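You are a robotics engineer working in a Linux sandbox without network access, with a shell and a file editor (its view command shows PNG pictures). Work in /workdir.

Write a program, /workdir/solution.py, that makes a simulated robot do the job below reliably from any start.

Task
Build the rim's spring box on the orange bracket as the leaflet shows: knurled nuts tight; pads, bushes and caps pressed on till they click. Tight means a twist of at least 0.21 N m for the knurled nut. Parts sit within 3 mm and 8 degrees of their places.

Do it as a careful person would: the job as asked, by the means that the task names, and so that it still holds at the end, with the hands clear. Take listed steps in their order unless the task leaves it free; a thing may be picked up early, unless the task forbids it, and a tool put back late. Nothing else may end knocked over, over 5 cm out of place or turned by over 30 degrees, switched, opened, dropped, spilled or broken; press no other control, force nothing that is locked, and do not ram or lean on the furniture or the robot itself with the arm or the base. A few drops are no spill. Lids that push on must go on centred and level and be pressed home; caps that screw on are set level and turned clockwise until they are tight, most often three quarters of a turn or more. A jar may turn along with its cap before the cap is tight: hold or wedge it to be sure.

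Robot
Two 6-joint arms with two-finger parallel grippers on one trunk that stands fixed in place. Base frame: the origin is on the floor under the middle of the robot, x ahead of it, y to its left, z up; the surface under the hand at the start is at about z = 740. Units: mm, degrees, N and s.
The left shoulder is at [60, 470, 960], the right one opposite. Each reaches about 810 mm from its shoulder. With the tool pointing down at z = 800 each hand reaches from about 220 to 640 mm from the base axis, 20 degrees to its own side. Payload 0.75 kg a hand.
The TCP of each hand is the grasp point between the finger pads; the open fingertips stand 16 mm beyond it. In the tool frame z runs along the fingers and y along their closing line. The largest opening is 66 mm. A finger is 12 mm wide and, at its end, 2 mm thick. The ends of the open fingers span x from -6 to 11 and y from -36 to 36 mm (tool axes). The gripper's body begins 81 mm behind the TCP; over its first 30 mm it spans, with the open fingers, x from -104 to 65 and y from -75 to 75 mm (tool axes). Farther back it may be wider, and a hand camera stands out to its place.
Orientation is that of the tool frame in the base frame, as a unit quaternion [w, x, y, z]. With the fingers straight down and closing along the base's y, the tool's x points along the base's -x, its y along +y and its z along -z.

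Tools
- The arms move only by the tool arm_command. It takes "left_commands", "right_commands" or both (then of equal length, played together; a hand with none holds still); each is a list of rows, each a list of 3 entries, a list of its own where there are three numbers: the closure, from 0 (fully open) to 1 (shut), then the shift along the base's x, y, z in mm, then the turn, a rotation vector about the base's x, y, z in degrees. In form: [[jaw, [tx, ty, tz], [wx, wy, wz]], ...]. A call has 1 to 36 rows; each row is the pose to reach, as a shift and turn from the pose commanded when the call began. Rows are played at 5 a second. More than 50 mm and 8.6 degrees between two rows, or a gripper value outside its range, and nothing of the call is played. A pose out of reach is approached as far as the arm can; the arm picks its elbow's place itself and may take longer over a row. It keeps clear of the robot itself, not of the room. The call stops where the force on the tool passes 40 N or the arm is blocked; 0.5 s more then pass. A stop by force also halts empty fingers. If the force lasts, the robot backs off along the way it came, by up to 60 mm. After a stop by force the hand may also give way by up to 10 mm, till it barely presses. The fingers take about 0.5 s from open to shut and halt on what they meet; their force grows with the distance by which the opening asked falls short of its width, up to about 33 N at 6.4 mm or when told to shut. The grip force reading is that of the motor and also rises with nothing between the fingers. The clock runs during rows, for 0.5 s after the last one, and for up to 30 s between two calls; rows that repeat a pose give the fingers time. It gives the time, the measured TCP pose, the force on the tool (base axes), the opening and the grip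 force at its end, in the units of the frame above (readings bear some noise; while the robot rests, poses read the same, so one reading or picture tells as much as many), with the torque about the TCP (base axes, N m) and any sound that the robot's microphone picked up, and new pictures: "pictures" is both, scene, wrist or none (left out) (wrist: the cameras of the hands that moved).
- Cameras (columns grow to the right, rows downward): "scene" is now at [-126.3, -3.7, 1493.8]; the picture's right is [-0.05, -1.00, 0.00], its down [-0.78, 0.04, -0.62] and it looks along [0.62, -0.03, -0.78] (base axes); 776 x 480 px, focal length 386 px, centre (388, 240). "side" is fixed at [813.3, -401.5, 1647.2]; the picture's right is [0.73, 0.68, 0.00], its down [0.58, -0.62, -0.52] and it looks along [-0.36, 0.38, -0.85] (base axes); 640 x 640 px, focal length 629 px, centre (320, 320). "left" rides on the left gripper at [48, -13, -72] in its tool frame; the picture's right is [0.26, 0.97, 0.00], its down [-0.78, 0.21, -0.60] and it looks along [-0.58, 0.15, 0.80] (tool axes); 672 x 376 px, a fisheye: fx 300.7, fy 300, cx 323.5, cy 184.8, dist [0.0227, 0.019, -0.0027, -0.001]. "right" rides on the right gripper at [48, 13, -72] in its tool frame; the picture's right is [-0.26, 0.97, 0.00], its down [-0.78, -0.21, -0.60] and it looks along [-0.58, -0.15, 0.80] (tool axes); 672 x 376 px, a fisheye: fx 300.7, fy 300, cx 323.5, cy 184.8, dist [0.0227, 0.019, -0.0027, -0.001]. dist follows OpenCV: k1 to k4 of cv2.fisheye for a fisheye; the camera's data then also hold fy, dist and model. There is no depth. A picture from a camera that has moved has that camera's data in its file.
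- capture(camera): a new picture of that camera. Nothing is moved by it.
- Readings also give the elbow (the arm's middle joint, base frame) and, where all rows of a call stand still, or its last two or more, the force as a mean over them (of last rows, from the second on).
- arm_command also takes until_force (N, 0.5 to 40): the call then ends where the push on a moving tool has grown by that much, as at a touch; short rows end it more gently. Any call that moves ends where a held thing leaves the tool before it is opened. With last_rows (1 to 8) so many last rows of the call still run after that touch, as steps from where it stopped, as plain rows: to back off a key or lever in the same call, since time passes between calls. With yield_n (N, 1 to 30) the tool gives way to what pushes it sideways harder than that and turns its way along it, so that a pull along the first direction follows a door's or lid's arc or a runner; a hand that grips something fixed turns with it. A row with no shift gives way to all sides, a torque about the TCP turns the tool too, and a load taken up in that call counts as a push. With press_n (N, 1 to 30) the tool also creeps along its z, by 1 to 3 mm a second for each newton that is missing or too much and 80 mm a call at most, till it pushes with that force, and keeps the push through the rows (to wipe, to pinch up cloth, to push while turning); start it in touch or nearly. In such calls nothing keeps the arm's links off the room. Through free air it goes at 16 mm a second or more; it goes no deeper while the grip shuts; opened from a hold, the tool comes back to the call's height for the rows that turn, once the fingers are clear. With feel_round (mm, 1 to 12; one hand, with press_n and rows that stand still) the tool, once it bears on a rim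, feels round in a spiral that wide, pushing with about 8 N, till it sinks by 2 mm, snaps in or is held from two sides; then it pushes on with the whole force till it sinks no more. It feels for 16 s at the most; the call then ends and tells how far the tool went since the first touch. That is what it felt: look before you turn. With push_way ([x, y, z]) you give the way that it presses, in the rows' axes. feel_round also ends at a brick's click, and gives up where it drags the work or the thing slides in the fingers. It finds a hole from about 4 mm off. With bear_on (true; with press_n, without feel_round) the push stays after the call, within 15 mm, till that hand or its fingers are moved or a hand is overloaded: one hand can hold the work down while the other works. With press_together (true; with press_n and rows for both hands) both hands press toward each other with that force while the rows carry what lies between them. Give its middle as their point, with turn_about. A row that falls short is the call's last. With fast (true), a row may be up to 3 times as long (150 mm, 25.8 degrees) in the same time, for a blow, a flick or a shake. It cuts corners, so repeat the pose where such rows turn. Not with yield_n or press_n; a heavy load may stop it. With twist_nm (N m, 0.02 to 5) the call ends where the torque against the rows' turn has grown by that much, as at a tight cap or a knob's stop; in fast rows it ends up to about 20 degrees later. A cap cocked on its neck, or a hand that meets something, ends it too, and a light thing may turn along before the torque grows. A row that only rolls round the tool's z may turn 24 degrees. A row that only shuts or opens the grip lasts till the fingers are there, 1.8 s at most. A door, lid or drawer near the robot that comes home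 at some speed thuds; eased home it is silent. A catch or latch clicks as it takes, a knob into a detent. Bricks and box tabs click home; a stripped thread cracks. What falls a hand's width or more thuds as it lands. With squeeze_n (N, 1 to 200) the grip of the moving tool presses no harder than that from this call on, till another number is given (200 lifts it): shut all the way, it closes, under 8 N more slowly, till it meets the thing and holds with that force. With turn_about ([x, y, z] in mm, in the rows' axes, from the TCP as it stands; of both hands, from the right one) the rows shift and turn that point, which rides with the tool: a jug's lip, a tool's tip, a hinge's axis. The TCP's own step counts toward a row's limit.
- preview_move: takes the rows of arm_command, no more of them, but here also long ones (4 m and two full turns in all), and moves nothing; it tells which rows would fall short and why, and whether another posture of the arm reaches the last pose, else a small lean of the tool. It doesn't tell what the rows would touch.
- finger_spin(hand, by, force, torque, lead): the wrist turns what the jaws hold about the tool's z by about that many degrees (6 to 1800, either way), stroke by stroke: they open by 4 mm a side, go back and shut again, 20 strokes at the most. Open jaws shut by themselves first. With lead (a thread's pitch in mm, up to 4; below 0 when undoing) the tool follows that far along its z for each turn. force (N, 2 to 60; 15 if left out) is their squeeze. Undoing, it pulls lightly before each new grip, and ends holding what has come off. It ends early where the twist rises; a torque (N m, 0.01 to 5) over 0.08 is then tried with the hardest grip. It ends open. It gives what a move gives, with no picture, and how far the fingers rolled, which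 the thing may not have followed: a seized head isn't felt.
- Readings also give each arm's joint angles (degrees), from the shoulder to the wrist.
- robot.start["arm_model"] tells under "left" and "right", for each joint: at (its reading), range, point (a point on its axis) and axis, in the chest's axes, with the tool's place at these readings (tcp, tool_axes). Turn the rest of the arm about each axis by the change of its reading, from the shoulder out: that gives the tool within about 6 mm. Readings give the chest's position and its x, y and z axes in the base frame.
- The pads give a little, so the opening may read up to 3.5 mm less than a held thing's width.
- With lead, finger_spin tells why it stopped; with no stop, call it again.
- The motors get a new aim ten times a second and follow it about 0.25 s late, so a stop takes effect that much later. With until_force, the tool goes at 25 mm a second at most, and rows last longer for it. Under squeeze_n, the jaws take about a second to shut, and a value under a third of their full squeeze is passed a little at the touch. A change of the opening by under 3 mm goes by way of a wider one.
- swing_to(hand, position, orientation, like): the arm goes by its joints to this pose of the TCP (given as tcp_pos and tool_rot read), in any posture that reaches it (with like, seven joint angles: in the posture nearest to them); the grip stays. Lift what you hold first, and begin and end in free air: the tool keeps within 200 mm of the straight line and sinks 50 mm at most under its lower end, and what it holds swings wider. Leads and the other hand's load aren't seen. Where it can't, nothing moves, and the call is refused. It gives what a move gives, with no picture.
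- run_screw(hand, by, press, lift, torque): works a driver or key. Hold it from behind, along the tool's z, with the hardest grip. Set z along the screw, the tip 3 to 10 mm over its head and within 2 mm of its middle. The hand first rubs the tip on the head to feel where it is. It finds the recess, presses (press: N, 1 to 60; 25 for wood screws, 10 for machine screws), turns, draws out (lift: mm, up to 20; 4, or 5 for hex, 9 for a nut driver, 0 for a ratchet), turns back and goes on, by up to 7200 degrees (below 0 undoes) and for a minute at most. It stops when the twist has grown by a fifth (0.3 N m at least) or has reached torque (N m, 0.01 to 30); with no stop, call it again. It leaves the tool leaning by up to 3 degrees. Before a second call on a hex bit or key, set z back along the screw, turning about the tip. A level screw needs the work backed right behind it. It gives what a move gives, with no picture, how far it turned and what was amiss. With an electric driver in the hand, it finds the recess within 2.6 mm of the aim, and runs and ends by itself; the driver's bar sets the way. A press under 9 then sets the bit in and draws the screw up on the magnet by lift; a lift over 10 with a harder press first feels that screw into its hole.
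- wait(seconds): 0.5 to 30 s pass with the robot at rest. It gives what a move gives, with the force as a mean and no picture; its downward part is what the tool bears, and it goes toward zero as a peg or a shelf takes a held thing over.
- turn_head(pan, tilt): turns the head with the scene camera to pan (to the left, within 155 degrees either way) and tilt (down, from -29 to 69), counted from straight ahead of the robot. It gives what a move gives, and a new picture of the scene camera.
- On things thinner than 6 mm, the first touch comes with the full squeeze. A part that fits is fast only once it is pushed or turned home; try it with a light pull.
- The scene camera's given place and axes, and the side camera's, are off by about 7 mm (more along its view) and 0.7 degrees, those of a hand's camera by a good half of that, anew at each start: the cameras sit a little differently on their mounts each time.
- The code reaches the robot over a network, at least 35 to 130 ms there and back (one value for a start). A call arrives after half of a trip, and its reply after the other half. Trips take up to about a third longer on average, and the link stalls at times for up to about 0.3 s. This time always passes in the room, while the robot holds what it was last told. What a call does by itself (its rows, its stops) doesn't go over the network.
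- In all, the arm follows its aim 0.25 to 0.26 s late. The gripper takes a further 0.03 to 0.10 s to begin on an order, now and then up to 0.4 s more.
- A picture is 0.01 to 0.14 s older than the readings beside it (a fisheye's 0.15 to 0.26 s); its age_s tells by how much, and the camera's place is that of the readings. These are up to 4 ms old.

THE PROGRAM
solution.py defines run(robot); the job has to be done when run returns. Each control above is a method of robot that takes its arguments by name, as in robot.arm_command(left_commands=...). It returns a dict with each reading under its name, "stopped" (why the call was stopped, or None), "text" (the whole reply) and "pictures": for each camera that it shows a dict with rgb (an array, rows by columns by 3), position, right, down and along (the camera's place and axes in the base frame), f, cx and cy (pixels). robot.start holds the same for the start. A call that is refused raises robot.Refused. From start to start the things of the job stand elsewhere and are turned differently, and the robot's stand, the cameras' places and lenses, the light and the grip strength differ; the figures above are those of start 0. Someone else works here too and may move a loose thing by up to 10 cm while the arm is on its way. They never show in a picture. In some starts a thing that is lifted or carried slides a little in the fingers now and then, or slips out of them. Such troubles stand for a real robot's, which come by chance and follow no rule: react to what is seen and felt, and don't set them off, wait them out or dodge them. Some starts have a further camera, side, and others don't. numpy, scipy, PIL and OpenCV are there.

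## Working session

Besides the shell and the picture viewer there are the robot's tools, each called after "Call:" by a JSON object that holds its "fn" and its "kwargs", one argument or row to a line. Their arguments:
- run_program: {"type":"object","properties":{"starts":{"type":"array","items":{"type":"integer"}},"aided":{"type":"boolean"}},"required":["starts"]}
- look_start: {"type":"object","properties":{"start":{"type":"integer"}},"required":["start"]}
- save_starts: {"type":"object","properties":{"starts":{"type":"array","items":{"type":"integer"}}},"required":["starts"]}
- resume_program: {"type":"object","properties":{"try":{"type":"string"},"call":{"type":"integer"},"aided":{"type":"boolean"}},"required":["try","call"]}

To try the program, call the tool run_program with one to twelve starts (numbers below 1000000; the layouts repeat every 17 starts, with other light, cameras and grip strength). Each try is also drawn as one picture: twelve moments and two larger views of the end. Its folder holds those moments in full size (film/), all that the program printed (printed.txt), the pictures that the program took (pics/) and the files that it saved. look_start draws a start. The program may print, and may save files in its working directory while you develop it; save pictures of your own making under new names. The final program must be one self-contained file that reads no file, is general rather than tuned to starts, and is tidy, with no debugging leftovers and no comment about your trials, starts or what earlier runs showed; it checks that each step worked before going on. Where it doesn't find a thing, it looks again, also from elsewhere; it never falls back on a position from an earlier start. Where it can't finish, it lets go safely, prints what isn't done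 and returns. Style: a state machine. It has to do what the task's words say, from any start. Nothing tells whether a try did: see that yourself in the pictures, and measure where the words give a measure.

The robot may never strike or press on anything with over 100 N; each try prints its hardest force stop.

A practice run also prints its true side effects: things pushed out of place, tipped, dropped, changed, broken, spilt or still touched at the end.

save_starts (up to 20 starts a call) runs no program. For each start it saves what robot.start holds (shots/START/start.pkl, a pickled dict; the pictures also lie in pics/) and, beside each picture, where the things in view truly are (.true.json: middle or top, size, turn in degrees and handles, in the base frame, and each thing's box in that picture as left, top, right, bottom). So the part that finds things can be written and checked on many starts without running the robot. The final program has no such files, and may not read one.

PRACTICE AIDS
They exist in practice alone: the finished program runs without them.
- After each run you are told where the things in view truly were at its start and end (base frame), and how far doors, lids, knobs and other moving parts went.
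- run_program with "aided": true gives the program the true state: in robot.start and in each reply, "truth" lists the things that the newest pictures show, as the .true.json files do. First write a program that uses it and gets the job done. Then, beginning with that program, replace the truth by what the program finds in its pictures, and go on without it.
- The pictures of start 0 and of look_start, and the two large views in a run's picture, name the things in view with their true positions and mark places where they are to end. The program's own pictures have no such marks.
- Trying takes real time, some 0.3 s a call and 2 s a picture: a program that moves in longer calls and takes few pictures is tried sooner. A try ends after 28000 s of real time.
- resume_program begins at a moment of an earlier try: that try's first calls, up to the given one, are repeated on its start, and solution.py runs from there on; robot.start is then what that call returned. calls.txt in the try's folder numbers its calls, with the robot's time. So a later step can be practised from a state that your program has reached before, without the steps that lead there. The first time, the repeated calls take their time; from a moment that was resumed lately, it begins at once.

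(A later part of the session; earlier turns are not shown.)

```bash
cd /workdir; ls; wc -l src/*; cat src/g_job.py
```

```text
L
S
build.py
dev
final.py
lay.py
m.png
m1.png
m2.png
mont.py
pics
runs
shots
solution.py
src
src_043
src_044
src_045
src_047
start0
      0 src/__pycache__
    245 src/a_geometry.py
    215 src/b_vision.py
    200 src/c_kit.py
    375 src/d_arm.py
    221 src/e_world.py
    180 src/f_plans.py
    457 src/g_job.py
    343 src/h_steps.py
      7 src/head.txt
    253 src/i_machine.py
   2496 total
from f_plans import *  #dev

# ----------------------------------------------------------------------------
# Skills
# ----------------------------------------------------------------------------

HEAD_ANGLES = [(0.0, 48.0), (-12.0, 56.0), (12.0, 42.0)]
# By how many degrees the bracket turns in the fingers, for each mm of the way and each mm of the pull's lever.
SLEW = 0.003


class Missing(Trouble):
    """A part is not where it was thought to be."""


def squared(pose):
    """A part's pose in the tool's frame, once the fingers have turned it square to their faces."""
    nearest = pose[:3, np.argmax(np.abs(pose[1, :3]))]
    if abs(pose[1, 2]) < 0.7 and abs(nearest[1]) < 0.999:
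        return pose
    turn = Rotation.align_vectors([[0, np.sign(nearest[1]), 0]], [nearest])[0].as_matrix()
    return frame(TIP - turn @ TIP, turn) @ pose


class Job:
    """What the two hands can do with the kit."""

    def __init__(self, robot):
        self.link = Link(robot)
        self.hands = {side: Hand(self.link, side) for side in SHOULDERS}
        self.world = World(self.link)
        self.doubts = []

    def other(self, hand):
        return self.hands['left' if hand.side == 'right' else 'right']

    # Looking

    def survey(self):
        """Find all sites anew with the head, from other angles if need be; gives the picture."""
        for hand in self.hands.values():
            hand.park()
            hand.bearings.clear()
        for pan, tilt in HEAD_ANGLES:
            picture = self.world.head_picture(pan, tilt)
            missing = self.world.survey(picture)
            if not missing:
                return picture
        raise Trouble(f'the {missing[0]} is not to be seen')

    def look(self, hand, site, doubt=3.0):
        picture = hand.photograph()
        seen = self.world.sight(hand, site, picture, doubt)
        if seen is None:
            raise Trouble(f'the {site} is not where it was')
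        return picture, seen

    def viewpoint(self, hand, site, point, distance, turn=0.0):
        """A pose, clear of everything, from which the hand sees a point of a site between its open fingers."""
        bearing, things = self.world.bearing(hand, site), self.world.around(site)
        target, body = carry(bearing.place, point), gripper_points(hand.side, FULL_OPENING)
        heading_out = rot(z=outward(hand.side, target))
        for more in (0, 20, 40, 70, 110):
            spot = (-5 if distance > 100 else -25, 0, distance + more)
            views = [tool_at(target, heading_out @ rot(y=-lean) @ pointing(turn), spot) for lean in range(0, 46, 5)]
            view = next((view for view in views if stretch(hand.side, view) < EASY_STRETCH), views[-1])
            if clearance(things, carry(bearing.local(view), body)) > 18:
                break
        return view

    def get_bearing(self, hand, site, point):
        """Have a first look at a site from well above, if this hand has not seen it yet."""
        bearing = self.world.bearing(hand, site)
        if not bearing.known and site != 'table':
            hand.travel(self.viewpoint(hand, site, point, 115))
            self.look(hand, site, 30)
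        return bearing

    def rehearse(self, hand, tool):
        """Look at the bracket with the open hand from a pose in which a load will hide much of it."""
        hand.opening = FULL_OPENING
        bearing = self.get_bearing(hand, 'bracket', HINGE)
        hand.travel(bearing.read(tool))
        self.look(hand, 'bracket', 8)

    def inspect(self, hand, part, seat, span):
        """How far along its axis, within a span, a part sits from its seat; None if it is not there."""
        picture, seen = self.look(hand, 'bracket', 8)
        hiders = hand.in_view() + placed(self.world.solids('bracket', part), seen)
        half, guess = np.ptp(span) / 2, seen @ seat @ frame(np.mean(span) * UP)
        found, fit = find_part(picture, part.kind.face, frame(), guess, hiders, (1.5, 1.5, half, 0, 0, 0), (0.7, 0.7, half, 1, 1, 1))
        log('INSPECT', part.name, untwist(inv(seen @ seat) @ found), round(fit.share, 2), round(fit.cover, 2), truth(part.name))  #dev
        if part.name == 'spring' and fit.share < 0.5:
            return CUP_RIM if fit.cover > 0.75 else None
        off = (inv(seen @ seat) @ found)[2, 3]
        return off if fit.share > 0.4 and fit.cover > 0.4 and off > min(span[0] + 1, -5) else None

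    def look_for(self, hand, part, point, distance, turn=0.0):
        """Look round a point of the table for a part; gives finds as (score, site, pose), best first."""
        world = self.world
        hand.opening = FULL_OPENING
        hand.travel(self.viewpoint(hand, 'table', point, distance, turn))
        picture = hand.photograph()
        away = {site: clearance(world.solids(site)[:1], carry(world.seen_from(site, 'table'), [point]))
                for site in world.places if site != 'table' and world.solids(site)}
        if min(away.values()) < 130:
            world.sight(hand, min(away, key=away.get), picture, 8)
        views = {site: world.expect(hand, site) for site in (*away, 'table')}
        scene = hand.in_view() + world.scene(views)
        finds = []
        for _, site, foot in world.leads(picture, views, scene, part.kind):
            if distance > 100 or length(carry(world.seen_from('table', site), foot) - point) < 25 + part.kind.height / 2:
                score, pose = identify(picture, part.kind, views[site] @ frame(foot), scene)
                finds.append((score, site, inv(views[site]) @ pose))
        finds.sort(key=lambda find: -find[0])
        log('LOOK FOR', part.name, np.array(point), distance, [(round(s, 2), site, world.on_table(site, p, part).round().tolist(), p[:3, 2].round(1).tolist()) for s, site, p in finds], truth(part.name), keep('hunt', picture, [(part.kind.solids, views[site] @ p, scene) for _, site, p in finds], views=views, scene=scene, name=part.name, places=world.places.copy(), floors={s: world.floors(s) for s in views if s != 'table'}))  #dev
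        return finds

    def confirm(self, part, site, pose):
        """Look closely at a find, along its axis if it lies; gives whether it is the part, and notes where."""
        for _ in range(2):
            point = self.world.on_table(site, pose, part)
            hand, turn = self.nearer_hand(point), 0.0
            axis = self.world.seen_from('table', site)[:3, :3] @ pose[:3, 2]
            if abs(axis[2]) < 0.5:
                turn = wrap(2 * (np.degrees(np.arctan2(axis[1], axis[0])) - outward(hand.side, point))) / 2
            finds = self.look_for(hand, part, point, 60 + 0.25 * part.kind.height, turn)
            if not finds or finds[0][0] < 0.55:
                return False
            _, site, pose = finds[0]
            if abs(pose[2, 2]) > 0.5:
                break
        part.site, part.pose, part.strayed = site, pose, True
        return True

    def nearer_hand(self, point):
        """The hand on a point's side of the table, with the other one out of its way."""
        hand = self.hands['left' if point[1] > 0 else 'right']
        self.other(hand).park()
        return hand

    def still_there(self, part):
        """Whether a part lies just where it is thought to."""
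        point = self.world.on_table(part.site, part.pose, part)
        hand = self.nearer_hand(point)
        hand.opening = FULL_OPENING
        hand.travel(self.viewpoint(hand, 'table', point, 60 + 0.25 * part.kind.height))
        try:
            return self.locate(hand, part, part.kind.tumbling_holds()[0], True) > 0.6
        except Trouble:
            return False

    def hunt(self, part, last):
        """Look for a stray part: where the head sees something like it, round its last place, then all over."""
        world, picture = self.world, self.survey()
        views = {site: inv(picture.told) @ place for site, place in world.places.items()}
        scene = world.scene(views) + [placed([HAND_BULK], inv(picture.told) @ hand.pose)[0] for hand in self.hands.values()]
        leads = [(score, carry(world.seen_from('table', site), foot))
                 for score, site, foot in world.leads(picture, views, scene, part.kind)]
        leads.sort(key=lambda lead: length(lead[1] - last) / 800 - lead[0])
        log('HUNT', part.name, last, [(round(float(s), 2), p.round().tolist()) for s, p in leads], keep('head', picture, [], views=views, scene=world.scene(views), name=part.name, places=world.places.copy(), floors={s: world.floors(s) for s in views if s != 'table'}))  #dev
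        points = [point for _, point in leads[:1]] + [last] + [point for _, point in leads[1:]]
        points += [np.array([x, y, 0.0]) for y in (-220, -1, 220) for x in (330, 560)]
        for k, point in enumerate(points):
            if all(length(point - earlier) > 40 for earlier in points[:k]):
                finds = self.look_for(self.nearer_hand(point), part, point, 125)
                if any(self.confirm(part, site, pose) for score, site, pose in finds[:2] if score > 0.4):
                    return True
        return False

    # Moving the bracket

    def bracket_places(self):
        """Where the bracket stands by what each hand has seen of it since the survey."""
        bearings = [hand.bearings.get('bracket') for hand in self.hands.values()]
        return [self.world.places['bracket'] @ inv(bearing.first) @ bearing.place
                for bearing in bearings if bearing and bearing.known]

    def drag(self, goal):
        """Take the bracket by a lug, beside its hole and the hinge, and slide it to a spot (x, y, heading)."""
        world, place = self.world, self.world.places['bracket']
        x, z, opening = (-35.5, 31, 20) if world.part('rocker').fitted else (-39.5, 23, 36)
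        forward, leftward = goal[:2] - place[:2, 3]
        lugs = sorted((('left', 52), ('right', -52)),
                      key=lambda lug: abs(heading(place) + SLEW * (x * leftward - lug[1] * forward)))
        grips = [(self.hands[side], tool_at((x, y, z), pointing(0, lean))) for lean in range(0, 50, 3) for side, y in lugs]
        hand, grip = next((pair for pair in grips if stretch(pair[0].side, place @ pair[1]) < EASY_STRETCH), grips[-1])
        log('drag', hand.side, rotvec(grip[:3, :3] @ pointing(0).T))  #dev
        bearing = world.bearing(hand, 'bracket')
        hand.opening = 36
        hand.travel(bearing.read(shifted(grip, (-20, 0, 85))))
        self.look(hand, 'bracket', 30)
        hand.move(bearing.read(shifted(grip, (0, 0, 38))))
        self.look(hand, 'bracket')
        hand.opening = opening
        hand.move(bearing.read(grip), pace=6)
        hand.settle(bearing.read(grip), 2.0, 2.0)
        hand.jaws(0, squeeze_n=200)
        log('gap', hand.gap)  #dev
        self.look(hand, 'bracket')
        hand.offset = bearing.place[:3, 3] - place[:3, 3]
        body = gripper_points(hand.side, opening)
        path = [p for p in slide_path(world, goal) if clearance(ROOM[1:], carry(p @ grip, body)) > 14]
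        held, sag = inv(bearing.place) @ hand.pose, hand.sag
        for want in path + path[-1:]:
            want = shifted(want, hand.offset)
            now = hand.pose @ inv(held)
            level = frame(now[:3, 3] * [1, 1, 0] + bearing.place[2, 3] * UP, rot(z=heading(now)))
            hand.move(want @ inv(bearing.place) @ level @ held, pace=8, learn=0.5)
            now = hand.pose @ inv(held)
            bearing.place = frame(now[:3, 3], rot(z=heading(now)))
            self.look(hand, 'bracket', 8)
            log('lag', want[:2, 3], offset_of(want, bearing.place), 'sag', hand.sag - sag)  #dev
        hand.sag = sag
        hand.relax()
        hand.jaws(opening)
        hand.rise(30)

    # Taking a part

    def locate(self, hand, part, hold, first):
        """Look at a part from the hand that is about to take it, and correct its place; gives how well it fits."""
        picture, seen = self.look(hand, part.site, 8 if first else 3)
        if part.site == part.name:
            return 1.0
        pivot = inv(part.pose) @ frame(carry(part.pose @ hold, TIP))
        hiders = hand.in_view() + placed(self.world.solids(part.site, part), seen)
        turn = 2.0 if abs(part.pose[2, 2]) < 0.5 else 0.0
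        doubt, slack = (6, 6, 0, 0, 0, 0), (4, 4, 0.3, turn / 2, turn / 2, turn)
        if part.strayed:
            slack = (20, 20, 2 if part.site == 'table' else 0.5, turn / 4, turn / 4, 4 * turn)
            doubt = (27 if part.site == 'table' else 9,) * 2 + (0, 0, 0, 3 * turn) if first else doubt
        found, fit = find_part(picture, part.kind.solids, pivot, seen @ part.pose, hiders, doubt, slack)
        if fit.share < 0.45 or fit.cover < 0.2:
            raise Missing(f'the {part.name} is not where it was')
        part.pose = inv(seen) @ found
        return fit.share

    def pick(self, hand, part, hold):
        """Take a part in a hold, and measure how it sits in the fingers."""
        world, site, width = self.world, part.site, part.kind.width
        hand.opening = width + (14 if part.strayed else 22)
        bearing = self.get_bearing(hand, site, carry(part.pose @ hold, TIP))
        hand.travel(bearing.read(part.pose @ hold @ frame(-42 * UP)))
        self.locate(hand, part, hold, True)
        hand.move(bearing.read(part.pose @ hold @ frame(-24 * UP)), pace=6)
        self.locate(hand, part, hold, False)
        by_touch = part.strayed and part.name == 'washer'
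        goal = bearing.read(shifted(part.pose @ hold, 4 * by_touch * UP))
        hand.move(goal, pace=6, learn=0.7)
        hand.settle(goal, 1.2, 1.4)
        if by_touch:
            hand.dip(8, TIP)
        hand.jaws(0, rows=5, squeeze_n=30)
        log('gap', hand.gap, hand.reading('gripper_force'))  #dev
        if not max(width - 4, 2) < hand.gap < width + (3 if part.kind.is_round else 10):
            raise Missing(f'the {part.name} was missed')
        lying, part.site, part.strayed, hand.load = part.pose, hand.side, False, part

        def take_over():
            off = carry(inv(bearing.local(hand.pose)) @ lying @ hold, TIP) - TIP
            part.pose = frame(off * [1, 0, 1]) @ squared(inv(hold))
            log('  off', off)  #dev

        take_over()
        if site != part.name:
            picture = hand.photograph()
            if part.name != 'pin' and world.sight(hand, site, picture) is not None:
                take_over()
            self.weigh_up(hand, picture, 0.5)

    def tow(self, hand):
        """Slide the held rocker toward the shoulder, which cannot lift it at a long reach."""
        bearing, sag = hand.bearings['rocker'], hand.sag
        offset = bearing.place @ inv(self.world.places['rocker'])
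        for place in tow_path(self.world):
            bearing.place = offset @ place
            tools = [bearing.read(hold) for hold, _ in FIN_HOLDS]
            want = next((T for T in tools if stretch(hand.side, T) < EASY_STRETCH), tools[-1])
            hand.move(want, pace=8, learn=0.3)
            hand.sag = np.clip(hand.sag, sag - 0.8, sag + 0.8)
            log('tow', place[:2, 3], offset_of(want, hand.pose), hand.sag - sag, hand.reading('force'))  #dev
        hand.load.pose = inv(FIN_HOLDS[0][0])
        for _ in range(2):
            hand.move(shifted(want, 40 * UP), pace=8)
        self.weigh_up(hand, hand.photograph(), 4.0)

    def weigh_up(self, hand, picture, slip):
        """Measure how the part sits in the fingers, in which it may have slid by slip; gives whether it was found."""
        part = hand.load
        if not hand.holding:
            raise Trouble(f'the {part.name} has left the fingers')
        pivot = inv(part.pose) @ frame(TIP - [0, 0, 4])
        long = part.name in ('rocker', 'pin')
        swing = 2 * slip if part.name == 'rocker' else 0
        slack = (1 + slip, 0.2 + swing / 5, slip, 0.3 + swing, slip * (0.6 if part.name == 'pin' else 1), 0.3 + 0.5 * long)
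        search = (3 + slip, 0, 1.5 + slip, swing, 2 * slip * long, 0)
        down = unit(hand.pose[2, :3] * [-1, 0, -1])
        slides = range(6, 31 if part.name in ('spring', 'rocker') else 7, 6)
        trials = [(0, (0,) * 6), (0, search)] + [(slid, search) for slid in slides if slip >= 2]
        trials += [(0, (3, 0, 3, 12, 15, 0))] * (swing >= 2)
        best, pose = 0.35, part.pose
        for slid, doubt in trials:
            guess = hand.mount @ shifted(part.pose, slid * down)
            found, fit = find_part(picture, part.kind.solids, pivot, guess, hand.fingers_in_view(), doubt, slack)
            if fit.share > best + 0.1 * bool(slid):
                best, pose = fit.share + 0.08, inv(hand.mount) @ found
            if best > 0.8:
                break
        log('  in hand', part.name, untwist(pose @ inv(part.pose)), round(best - 0.08, 2))  #dev
        part.pose = pose
        return best > 0.6

    # Bringing a part to its seat

    def tool_for(self, hand, seat, rise=0.0):
        """The tool's reading that has the held part so far along its axis from a seat."""
        return self.world.bearing(hand, 'bracket').read(seat @ frame(rise * UP) @ inv(hand.load.pose))

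    def off_seat(self, hand, seat):
        """Where the held part is in its seat's frame, by the readings."""
        return inv(seat) @ self.world.bearing(hand, 'bracket').local(hand.pose) @ hand.load.pose

    def axis(self, hand, seat):
        return self.world.bearing(hand, 'bracket').place[:3, :3] @ seat[:3, 2]

    def view(self, hand, doubt=3.0, slip=0.3):
        """Measure anew where the held part is over the bracket; gives whether the rocker, if that is it, was found."""
        if hand.load.name == 'rocker':
            found = self.weigh_up(hand, hand.photograph(), slip)
            return self.watch(hand, doubt) or found
        self.weigh_up(hand, self.look(hand, 'bracket', doubt)[0], slip)
        return True

    def watch(self, hand, doubt):
        """Correct a hand's bearing by where the other hand sees its load, which hides the bracket from it."""
        watcher, bearing, part = self.other(hand), self.world.bearing(hand, 'bracket'), hand.load
        picture, seen = self.look(watcher, 'bracket', 8)
        tool = seen @ bearing.local(hand.pose)
        hiders = watcher.in_view() + placed(fingers(hand.gap), tool) + placed(self.world.solids('bracket'), seen)
        reach = min(doubt, 15)
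        found, fit = find_part(picture, part.kind.solids, frame(FIN), tool @ part.pose, hiders,
                               (reach, reach, reach / 3, 0, 0, 0), (reach, reach, 2, 0.7, 0.7, 2))
        log('WATCH', untwist(inv(tool @ part.pose) @ found), round(fit.share, 2), 'sees', untwist(inv(seen) @ found), truth('rocker'), truth('bracket'), [(x['name'], x.get('yaw'), x.get('tilt')) for x in (TRUTH[0] or []) if x['name'].endswith(('rocker', 'bracket'))])  #dev
        if fit.share > 0.6:
            bearing.learn(hand.pose, inv(seen) @ found @ inv(part.pose))
        return fit.share > 0.6

    def carry_to(self, hand, seat, rise):
        """Bring the held part near the start of its way to the seat; gives the seat, turned to suit the hand."""
        world, part = self.world, hand.load
        seat, cost = best_approach(world, hand, 'bracket', part, seat, inv(part.pose), rise)
        log('place', rotvec((seat @ inv(part.pose))[:3, :3] @ pointing(0).T), round(cost, 0))  #dev
        known = world.bearing(hand, 'bracket').known
        hand.travel(shifted(self.tool_for(hand, seat, rise + 12 * np.sign(rise)), (15 if known else 30) * UP))
        self.view(hand, 8 if known else 30, 2.0)
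        return seat

    def line_up(self, hand, seat, rise, nose):
        """Set the held part's nose just before the entry, on the line along which it will be fed."""
        for gap, within in ((10, 2.0), (7, 0.6), (7, 0.7), (7, 0.9)):
            point = carry(hand.load.pose, nose * UP)
            way = hand.arc(point) if seat[2, 2] > 0.9 else self.axis(hand, seat) * np.sign(rise)
            hand.settle(shifted(self.tool_for(hand, seat, rise), gap * way), within, 0.45 * gap, point, way)
            self.view(hand)
            point = carry(hand.load.pose, nose * UP)
            miss = carry(hand.pose, point) - carry(self.tool_for(hand, seat, rise), point)
            log('line up', round(length(np.cross(miss, way)), 1), round(miss @ way, 1), rotvec(self.off_seat(hand, seat)[:3, :3]))  #dev
            if length(np.cross(miss, way)) < 0.8:
                break

    def feed(self, hand, seat, rise):
        """Move the held part along its axis to so far from the seat; gives where it got to."""
        hand.move(self.tool_for(hand, seat, rise), pace=5, learn=0)
        off = self.off_seat(hand, seat)
        log('feed', round(rise, 1), off[:3, 3], rotvec(off[:3, :3]), hand.reading('force'))  #dev
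        return off[2, 3]

    def push(self, hand, seat, rise, amount):
        force = hand.push(-np.sign(rise) * self.axis(hand, seat), amount, hand.load.pose[:3, 3])
        off = self.off_seat(hand, seat)  #dev
        log('push', amount, round(force, 1), off[:3, 3], rotvec(off[:3, :3]), hand.reading('force'))  #dev
        return force

    def engage(self, hand, seat, rise, nose, bite):
        """Get the held part past the entry of its seat by bite mm."""
        out = np.sign(rise)

        def entered():
            return (rise - self.off_seat(hand, seat)[2, 3]) * out > bite or self.link.clicked

        for _ in range(4):
            self.line_up(hand, seat, rise, nose)
            if seat[2, 2] > 0.9:
                hand.dip(self.off_seat(hand, seat)[2, 3] - rise + bite + 1.5, hand.load.pose[:3, 3])
                log('dip', self.off_seat(hand, seat)[:3, 3], hand.reading('force'))  #dev
            else:
                self.feed(hand, seat, rise - (bite + 2) * out)
            if not entered():
                self.push(hand, seat, rise, 5)
            sure = hand.load.name != 'rocker' or self.view(hand, 4, 1.0)
            if sure and not entered():
                log('MISSED at', self.off_seat(hand, seat)[:3, 3])  #dev
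                hand.feel_round(-out * self.axis(hand, seat), 6)
                log('felt', self.off_seat(hand, seat)[:3, 3])  #dev
                sure = self.view(hand, 8, 1.0)
            if sure and entered():
                return
            hand.relax()
            self.feed(hand, seat, rise + 14 * out)
            self.view(hand, 8, 2.0)
        raise Trouble(f'the {hand.load.name} does not go on')

    def slide(self, hand, seat, end):
        """Lead the engaged part on to so far from the seat, or till it sticks."""
        at = self.off_seat(hand, seat)[2, 3]
        way = np.sign(end - at)
        for stop in np.linspace(at, end, int(abs(end - at) / 22) + 2)[1:]:
            if (stop - self.feed(hand, seat, stop)) * way > 7:
                break

    def withdraw(self, hand, seat, rise):
        """Lead the held part straight back out of its seat, if it is in there."""
        off, out = self.off_seat(hand, seat)[:3, 3], np.sign(rise)
        if length(off[:2]) < 25 and (off[2] - rise) * out < 5:
            hand.move(shifted(hand.pose, (rise + 14 * out - off[2]) * self.axis(hand, seat)), pace=5, learn=0)

    # Letting go

    def let_go(self, hand, pose, site='bracket', room=9):
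        """Open the fingers while they still bear on the part a little, since a pull would draw it off again."""
        part = hand.load
        hand.relax(0.5)
        hand.jaws(part.kind.width + room, squeeze_n=200)
        part.site, part.pose, hand.load = site, pose, None
        hand.relax()

    def lay_down(self, hand, berths, hold=None):
        """Put the held part on the table, in the handiest of some poses there."""
        part = hand.load
        hold = inv(part.pose) if hold is None else hold
        berth, _ = min((best_approach(self.world, hand, 'table', part, berth, hold) for berth in berths),
                       key=lambda option: option[1])
        tool = self.world.bearing(hand, 'table').read(berth @ hold)
        hand.travel(shifted(tool, 30 * UP))
        hand.settle(shifted(tool, 12 * UP), 5, 3)
        hand.dip(hand.pose[2, 3] - tool[2, 3] + 5, TIP)
        log('laid', offset_of(hand.pose, tool), hand.reading('force'))  #dev
        self.let_go(hand, berth, 'table')
        part.strayed = True
        hand.move(hand.pose @ frame(-40 * UP), pace=8)

    def come_clear(self, hand):
        """Open an empty hand a little and lift it off whatever it is at."""
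        if not hand.parked:
            hand.jaws(min(hand.gap + 14, FULL_OPENING), squeeze_n=200)
            hand.rise()wc: src/__pycache__: Is a directory
```

```bash
cd /workdir; cat src/h_steps.py
```

```text
from g_job import *  #dev

# ----------------------------------------------------------------------------
# The leaflet's steps
# ----------------------------------------------------------------------------

# Where the bracket is worked on (x, y, heading): within the left hand's upright reach, then within both hands'.
LEFT_SPOT = (300.0, 43.0, 0.0)
WORK_SPOT = (312.0, -13.0, 0.0)
PIN_SEAT = frame((HINGE[0], -66.0, 31.3), TO_LEFT)
# The least twist to be read at a tight nut, with room for the wrist's own friction, and the twist that is aimed at.
TIGHT_NM, AMPLE_NM = 0.25, 0.33


class Step:
    """A part that is let down over a stud.

    seat is its place on the bracket, and leeway by how much it may seem to stand off it. The hand
    aims at entry, which may be some mm short of the seat. rise is how far along its axis the part
    stands from entry as it enters, with the point nose mm from its origin, and bite how much farther
    it has surely entered. Where the part hides the bracket, the open hand first has a look from the
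    rehearsal pose.
    """

    spot, short, nose, bite, rehearsal, leeway = WORK_SPOT, 0.0, 0.0, 2.5, None, 3.0

    def __init__(self, name, side, seat, rise=None):
        self.name, self.side, self.seat, self.entry = name, side, seat, seat @ frame(self.short * UP)
        self.rise = STUD_TOP - self.entry[2, 3] if rise is None else rise
        self.span = (-3, self.rise + self.short)

    def prepare(self, job, hand, part):
        """What has to be done before the part is taken."""
        job.other(hand).park()
        if self.rehearsal is not None:
            job.rehearse(hand, self.rehearsal)

    def lift(self, job, hand):
        hand.move(shifted(hand.pose, 30 * UP), pace=6)

    def steady(self, job):
        """What the other hand has to do while the part is fitted."""

    def fix(self, job, hand, seat):
        """Bring the part, which has entered, to its seat, and let go of it."""
        job.slide(hand, seat, -2)
        job.let_go(hand, seat)

    def secure(self, job, hand, part):
        """What is left to do once the part has been let go."""

    def is_home(self, job, off):
        """Whether a part that is seen so far off its seat is home."""
        return off * np.sign(self.rise) <= self.leeway

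    def needs_taking(self, job, off):
        """Whether a part that stands so far off its seat has to be taken in the fingers again."""
        return off > self.leeway


class RockerStep(Step):
    """The rocker hides the studs from the hand that holds it, so the other hand watches from the side."""

    bite, rehearsal = 5.5, frame((0, 0, STUD_TOP + 10)) @ FIN_HOLDS[0][0]
    lookout = frame((18, -185, 209), pointing(90, 35))

    def __init__(self):
        super().__init__('rocker', 'left', frame(ROCKER_SEAT * UP))

    def prepare(self, job, hand, part):
        hand.park()
        job.rehearse(job.other(hand), self.lookout)
        job.rehearse(hand, self.rehearsal)

    def lift(self, job, hand):
        job.tow(hand)


class SnapStep(Step):
    """A part that is pressed on till it clicks."""

    def __init__(self, name, side, seat, rise, spot=WORK_SPOT):
        super().__init__(name, side, seat, rise)
        self.spot = spot

    def press(self, job, hand, seat):
        """Press a little harder; gives the force."""
        return job.push(hand, seat, self.rise, 5)

    def fix(self, job, hand, seat):
        if not job.link.clicked:
            job.slide(hand, seat, -2)
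        for _ in range(10):
            if job.link.clicked or self.press(job, hand, seat) > 30:
                break
        if not job.link.clicked:
            raise Trouble(f'the {self.name} does not click')
        job.let_go(hand, seat)

    def is_home(self, job, off):
        return job.link.clicked and super().is_home(job, off)

    def needs_taking(self, job, off):
        return not job.link.clicked


class LooseStep(Step):
    """A part that is let go just short of its seat, and is got home without being taken again."""

    def fix(self, job, hand, seat):
        job.slide(hand, seat, 0)
        job.let_go(hand, self.seat)

    def needs_taking(self, job, off):
        return False

    def over_stud(self, job, hand, height, roll, point=TIP):
        """The upright tool's pose with a point of it on the stud's axis, rolled from facing outward."""
        bearing = job.world.bearing(hand, 'bracket')
        roll += outward(hand.side, carry(bearing.place, self.seat[:3, 3])) - heading(bearing.place)
        return bearing.read(tool_at((*self.seat[:2, 3], height), pointing(roll), point))


class StackStep(LooseStep):
    """A part of the spring's stack, which is shaken down by pinching if it stands high."""

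    short, pinches = 5.0, 0

    def pinch(self, job, hand):
        """Pinch the spring crosswise, with the keeper if that is on, so that each drops into the part below."""
        self.pinches += 1
        hand.opening = 42
        for roll in ((-90, 0) if self.pinches % 2 else (45, -45)):
            tool = self.over_stud(job, hand, 65, roll)
            hand.move(shifted(tool, 14 * UP), tool, pace=6)
            hand.settle(tool, 1.2, 1.5)
            hand.jaws(0, rows=5, squeeze_n=30)
            log('pinch gap', hand.gap, job.world.bearing(hand, 'bracket').local(hand.pose)[:3, 3])  #dev
            hand.jaws(42, squeeze_n=200)
        hand.rise(8)

    def secure(self, job, hand, part):
        if part.pose[2, 3] > self.seat[2, 3] + self.leeway:
            self.pinch(job, hand)


class SpringStep(StackStep):
    short = 0.0

    def fix(self, job, hand, seat):
        """The spring has much play on its stud, so it is lined up once more over the rim of its cup."""
        for _ in range(2):
            job.slide(hand, seat, CUP_RIM + 10)
            job.line_up(hand, seat, CUP_RIM, 0.0)
            hand.dip(job.off_seat(hand, seat)[2, 3] - 1, hand.load.pose[:3, 3])
            log('NEST dip', job.off_seat(hand, seat)[:3, 3], hand.reading('force'))  #dev
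            if job.off_seat(hand, seat)[2, 3] < CUP_RIM - 2:
                break
        job.let_go(hand, self.seat, room=12)


class KeeperStep(StackStep):
    short, leeway = 4.0, 2.4

    def secure(self, job, hand, part):
        self.pinch(job, hand)


class NutStep(LooseStep):
    short, leeway = 9.0, 5.0

    def grip(self, job, hand):
        """Roll the open hand back and shut it on the nut."""
        job.look(hand, 'bracket', 8)
        hand.roll(-155)
        bearing, point = job.world.bearing(hand, 'bracket'), TIP_ON_AXIS + (1.6, 0, 0)
        level = pointing(heading(bearing.local(hand.pose)) + 180)
        hand.settle(bearing.read(tool_at(self.seat[:3, 3] + 4.5 * UP, level, point)), 1.1, 2.5, point)
        hand.jaws(0, rows=5, squeeze_n=200)
        log('nut gap', hand.gap, carry(bearing.local(hand.pose), point))  #dev
        if hand.gap < 22:
            raise Missing('the nut is not on its stud')

    def stroke(self, job, hand, starting):
        """Turn the nut by one stroke, pressing it on if it has yet to take; gives whether it has stopped."""
        self.grip(job, hand)
        for _ in range(3 * starting):
            if hand.push(-UP, 4) > 5:
                break
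        stopped = hand.roll(115, 10, twist_nm=0.17)
        if starting and not stopped:
            hand.relax()
        return bool(stopped)

    def tighten(self, hand):
        """Turn on by small steps till the twist is ample or the fingers slip; gives the highest twist."""
        torques, peak = [0.0], 0.0
        while len(torques) < 11 and peak < AMPLE_NM and torques[-1] > peak - 0.06:
            hand.roll(hand.command[5] + (4.0 if torques[-1] < 0.15 else 2.0))
            torques.append(-hand.pose[:3, 2] @ hand.reading('torque'))
            peak = max(peak, np.mean(torques[-2:]), torques[-1] - 0.03)
        log('TORQUE', np.round(torques, 2).tolist(), round(peak, 3), truth('nut'))  #dev
        return peak

    def secure(self, job, hand, part):
        """Run the nut down its thread and tighten it."""
        hand.rise()
        hand.opening = 44
        hand.true_up()
        hand.travel(self.over_stud(job, hand, STUD_TOP + 12, 0, TIP_ON_AXIS))
        slips = 0
        for count in range(18):
            twist = self.tighten(hand) if self.stroke(job, hand, count < 2) else 0.0
            hand.jaws(44)
            slips += twist > 0.15
            if twist >= TIGHT_NM:
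                return
            if slips == 4:
                return job.doubts.append(f'the fingers slip on a nut at {twist:.2f} N m')
        raise Trouble('the nut does not come to its seat')


class PinPusher:
    """The right hand, as it pushes the pin's head against its lug with its fingertips."""

    opening = 7.0

    def __init__(self, job):
        self.job, self.hand, self.pin = job, job.hands['right'], job.world.part('pin')
        self.bearing = job.world.bearing(self.hand, 'bracket')

    def behind(self, off):
        """The tool's pose with the fingertips so far along the pin's axis from the seated head."""
        return tool_at(carry(PIN_SEAT, (0, 1.5, off)), pointing(90, 25), TIP_CORNER)

    def tips(self):
        """Where the fingertips are, from the middle of the seated head."""
        return carry(inv(PIN_SEAT) @ self.bearing.local(self.hand.pose), TIP_CORNER)

    def come_behind(self):
        off = (inv(PIN_SEAT) @ self.pin.pose)[2, 3]
        self.job.rehearse(self.hand, shifted(self.behind(off - 15), 18 * UP))
        seen = self.job.inspect(self.hand, self.pin, PIN_SEAT, (-90, 3))
        start = self.bearing.read(self.behind(min(off if seen is None else seen, 0) - 12))
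        self.hand.move(shifted(start, 20 * UP))
        self.hand.jaws(self.opening)
        self.hand.move(start, pace=5, learn=0.7)
        self.hand.settle(start, 1.5, 2.0, TIP_CORNER)

    def push_home(self):
        """Push till the head stops, and stay there."""
        for _ in range(3):
            if self.hand.gap > self.opening + 3 or length(self.tips()) > 20:
                self.come_behind()
            self.job.look(self.hand, 'bracket', 8)
            while self.tips()[2] < -1.2 and length(self.tips()[:2]) < 8:
                before = self.tips()[2]
                self.hand.move(self.bearing.read(self.behind(min(before + 18, 1.0))), pace=4, learn=0)
                self.job.look(self.hand, 'bracket', 8)
                log('push pin', self.tips(), self.hand.reading('force'), truth('pin'))  #dev
                if self.tips()[2] - before < min(-0.4 * before, 6):
                    break
            if abs(self.tips()[2]) < 3 and length(self.tips()[:2]) < 8:
                self.pin.pose = PIN_SEAT
                return
            self.leave()
        raise Trouble('the pin does not go home')

    def leave(self):
        self.hand.relax()
        self.hand.move(self.hand.pose @ frame((6, 0, -22)), pace=6)
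        self.hand.jaws(FULL_OPENING)


class PinStep(LooseStep):
    """The pin goes in by its shank as far as the fingers can follow, and is pushed the rest of the way."""

    nose, rehearsal, leeway = 135.5, tool_at((-50, -135, 45), pointing(90, 10)), 3.5

    def __init__(self):
        super().__init__('pin', 'right', PIN_SEAT, -52)
        self.entry, self.span = frame((HINGE[0], -137.5, HINGE[2]), TO_LEFT), (-90, 3)

    def fix(self, job, hand, seat):
        job.slide(hand, seat, 0)
        job.view(hand, 4, 2)
        job.let_go(hand, seat @ frame(job.off_seat(hand, seat)[2, 3] * UP))
        hand.rise(25)

    def secure(self, job, hand, part):
        pusher = PinPusher(job)
        pusher.push_home()
        pusher.leave()


class PinCapStep(SnapStep):
    """The right hand passes the cap over by way of the table, and backs the pin while the left one presses."""

    bite, rehearsal, leeway = 4.0, tool_at((-50, 90, 45), pointing(-90, 28)), 4.0

    def __init__(self):
        super().__init__('pin cap', 'left', frame((HINGE[0], 59.0, 31.0), TO_LEFT), 9)
        self.entry = shifted(self.seat, 0.9 * UP)

    def prepare(self, job, hand, part):
        world, right = job.world, job.other(hand)
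        if part.site == 'rack' and not part.strayed:
            hand.park()
            job.get_bearing(right, 'rack', part.pose[:3, 3])
            hold, part.pose, _ = choose_hold(world, right, part, CAP_END_HOLDS)
            job.pick(right, part, hold)
            right.rise(20)
            job.lay_down(right, [world.seen_from('table', 'bracket') @ frame((135, -10, 9), rot(z=30) @ TO_LEFT)])
        self.steady(job)
        job.rehearse(hand, self.rehearsal)

    def steady(self, job):
        PinPusher(job).push_home()

    def press(self, job, hand, seat):
        job.other(hand).push(job.axis(hand, seat), 4, TIP_CORNER)
        return super().press(job, hand, seat)

    def secure(self, job, hand, part):
        job.other(hand).relax()
        hand.rise(25)
        self.steady(job)
        PinPusher(job).leave()


def leaflet():
    def on(places, height):
        return [frame((x, y, height)) for x, y in places]

    return ([SnapStep('bush', 'left', seat, 4, LEFT_SPOT) for seat in on(CORNER_HOLES, 0)]
            + [SnapStep('pad', 'left', seat, 8, LEFT_SPOT) for seat in on(PEGS, 4)]
            + [RockerStep(), PinStep(), PinCapStep()]
            + [Step('cup', 'left', seat) for seat in on(STUDS, 24.5)]
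            + [SpringStep('spring', 'right', seat) for seat in on(STUDS, 28.5)]
            + [KeeperStep('keeper', 'right', seat) for seat in on(STUDS, 68.5)]
            + [StackStep('washer', 'right', seat) for seat in on(STUDS, 81.5)]
            + [NutStep('nut', 'right', seat) for seat in on(STUDS, 83.5)]
            + [SnapStep('thread cap', 'right', seat, 10.7) for seat in on(STUDS, 97.3)])
```

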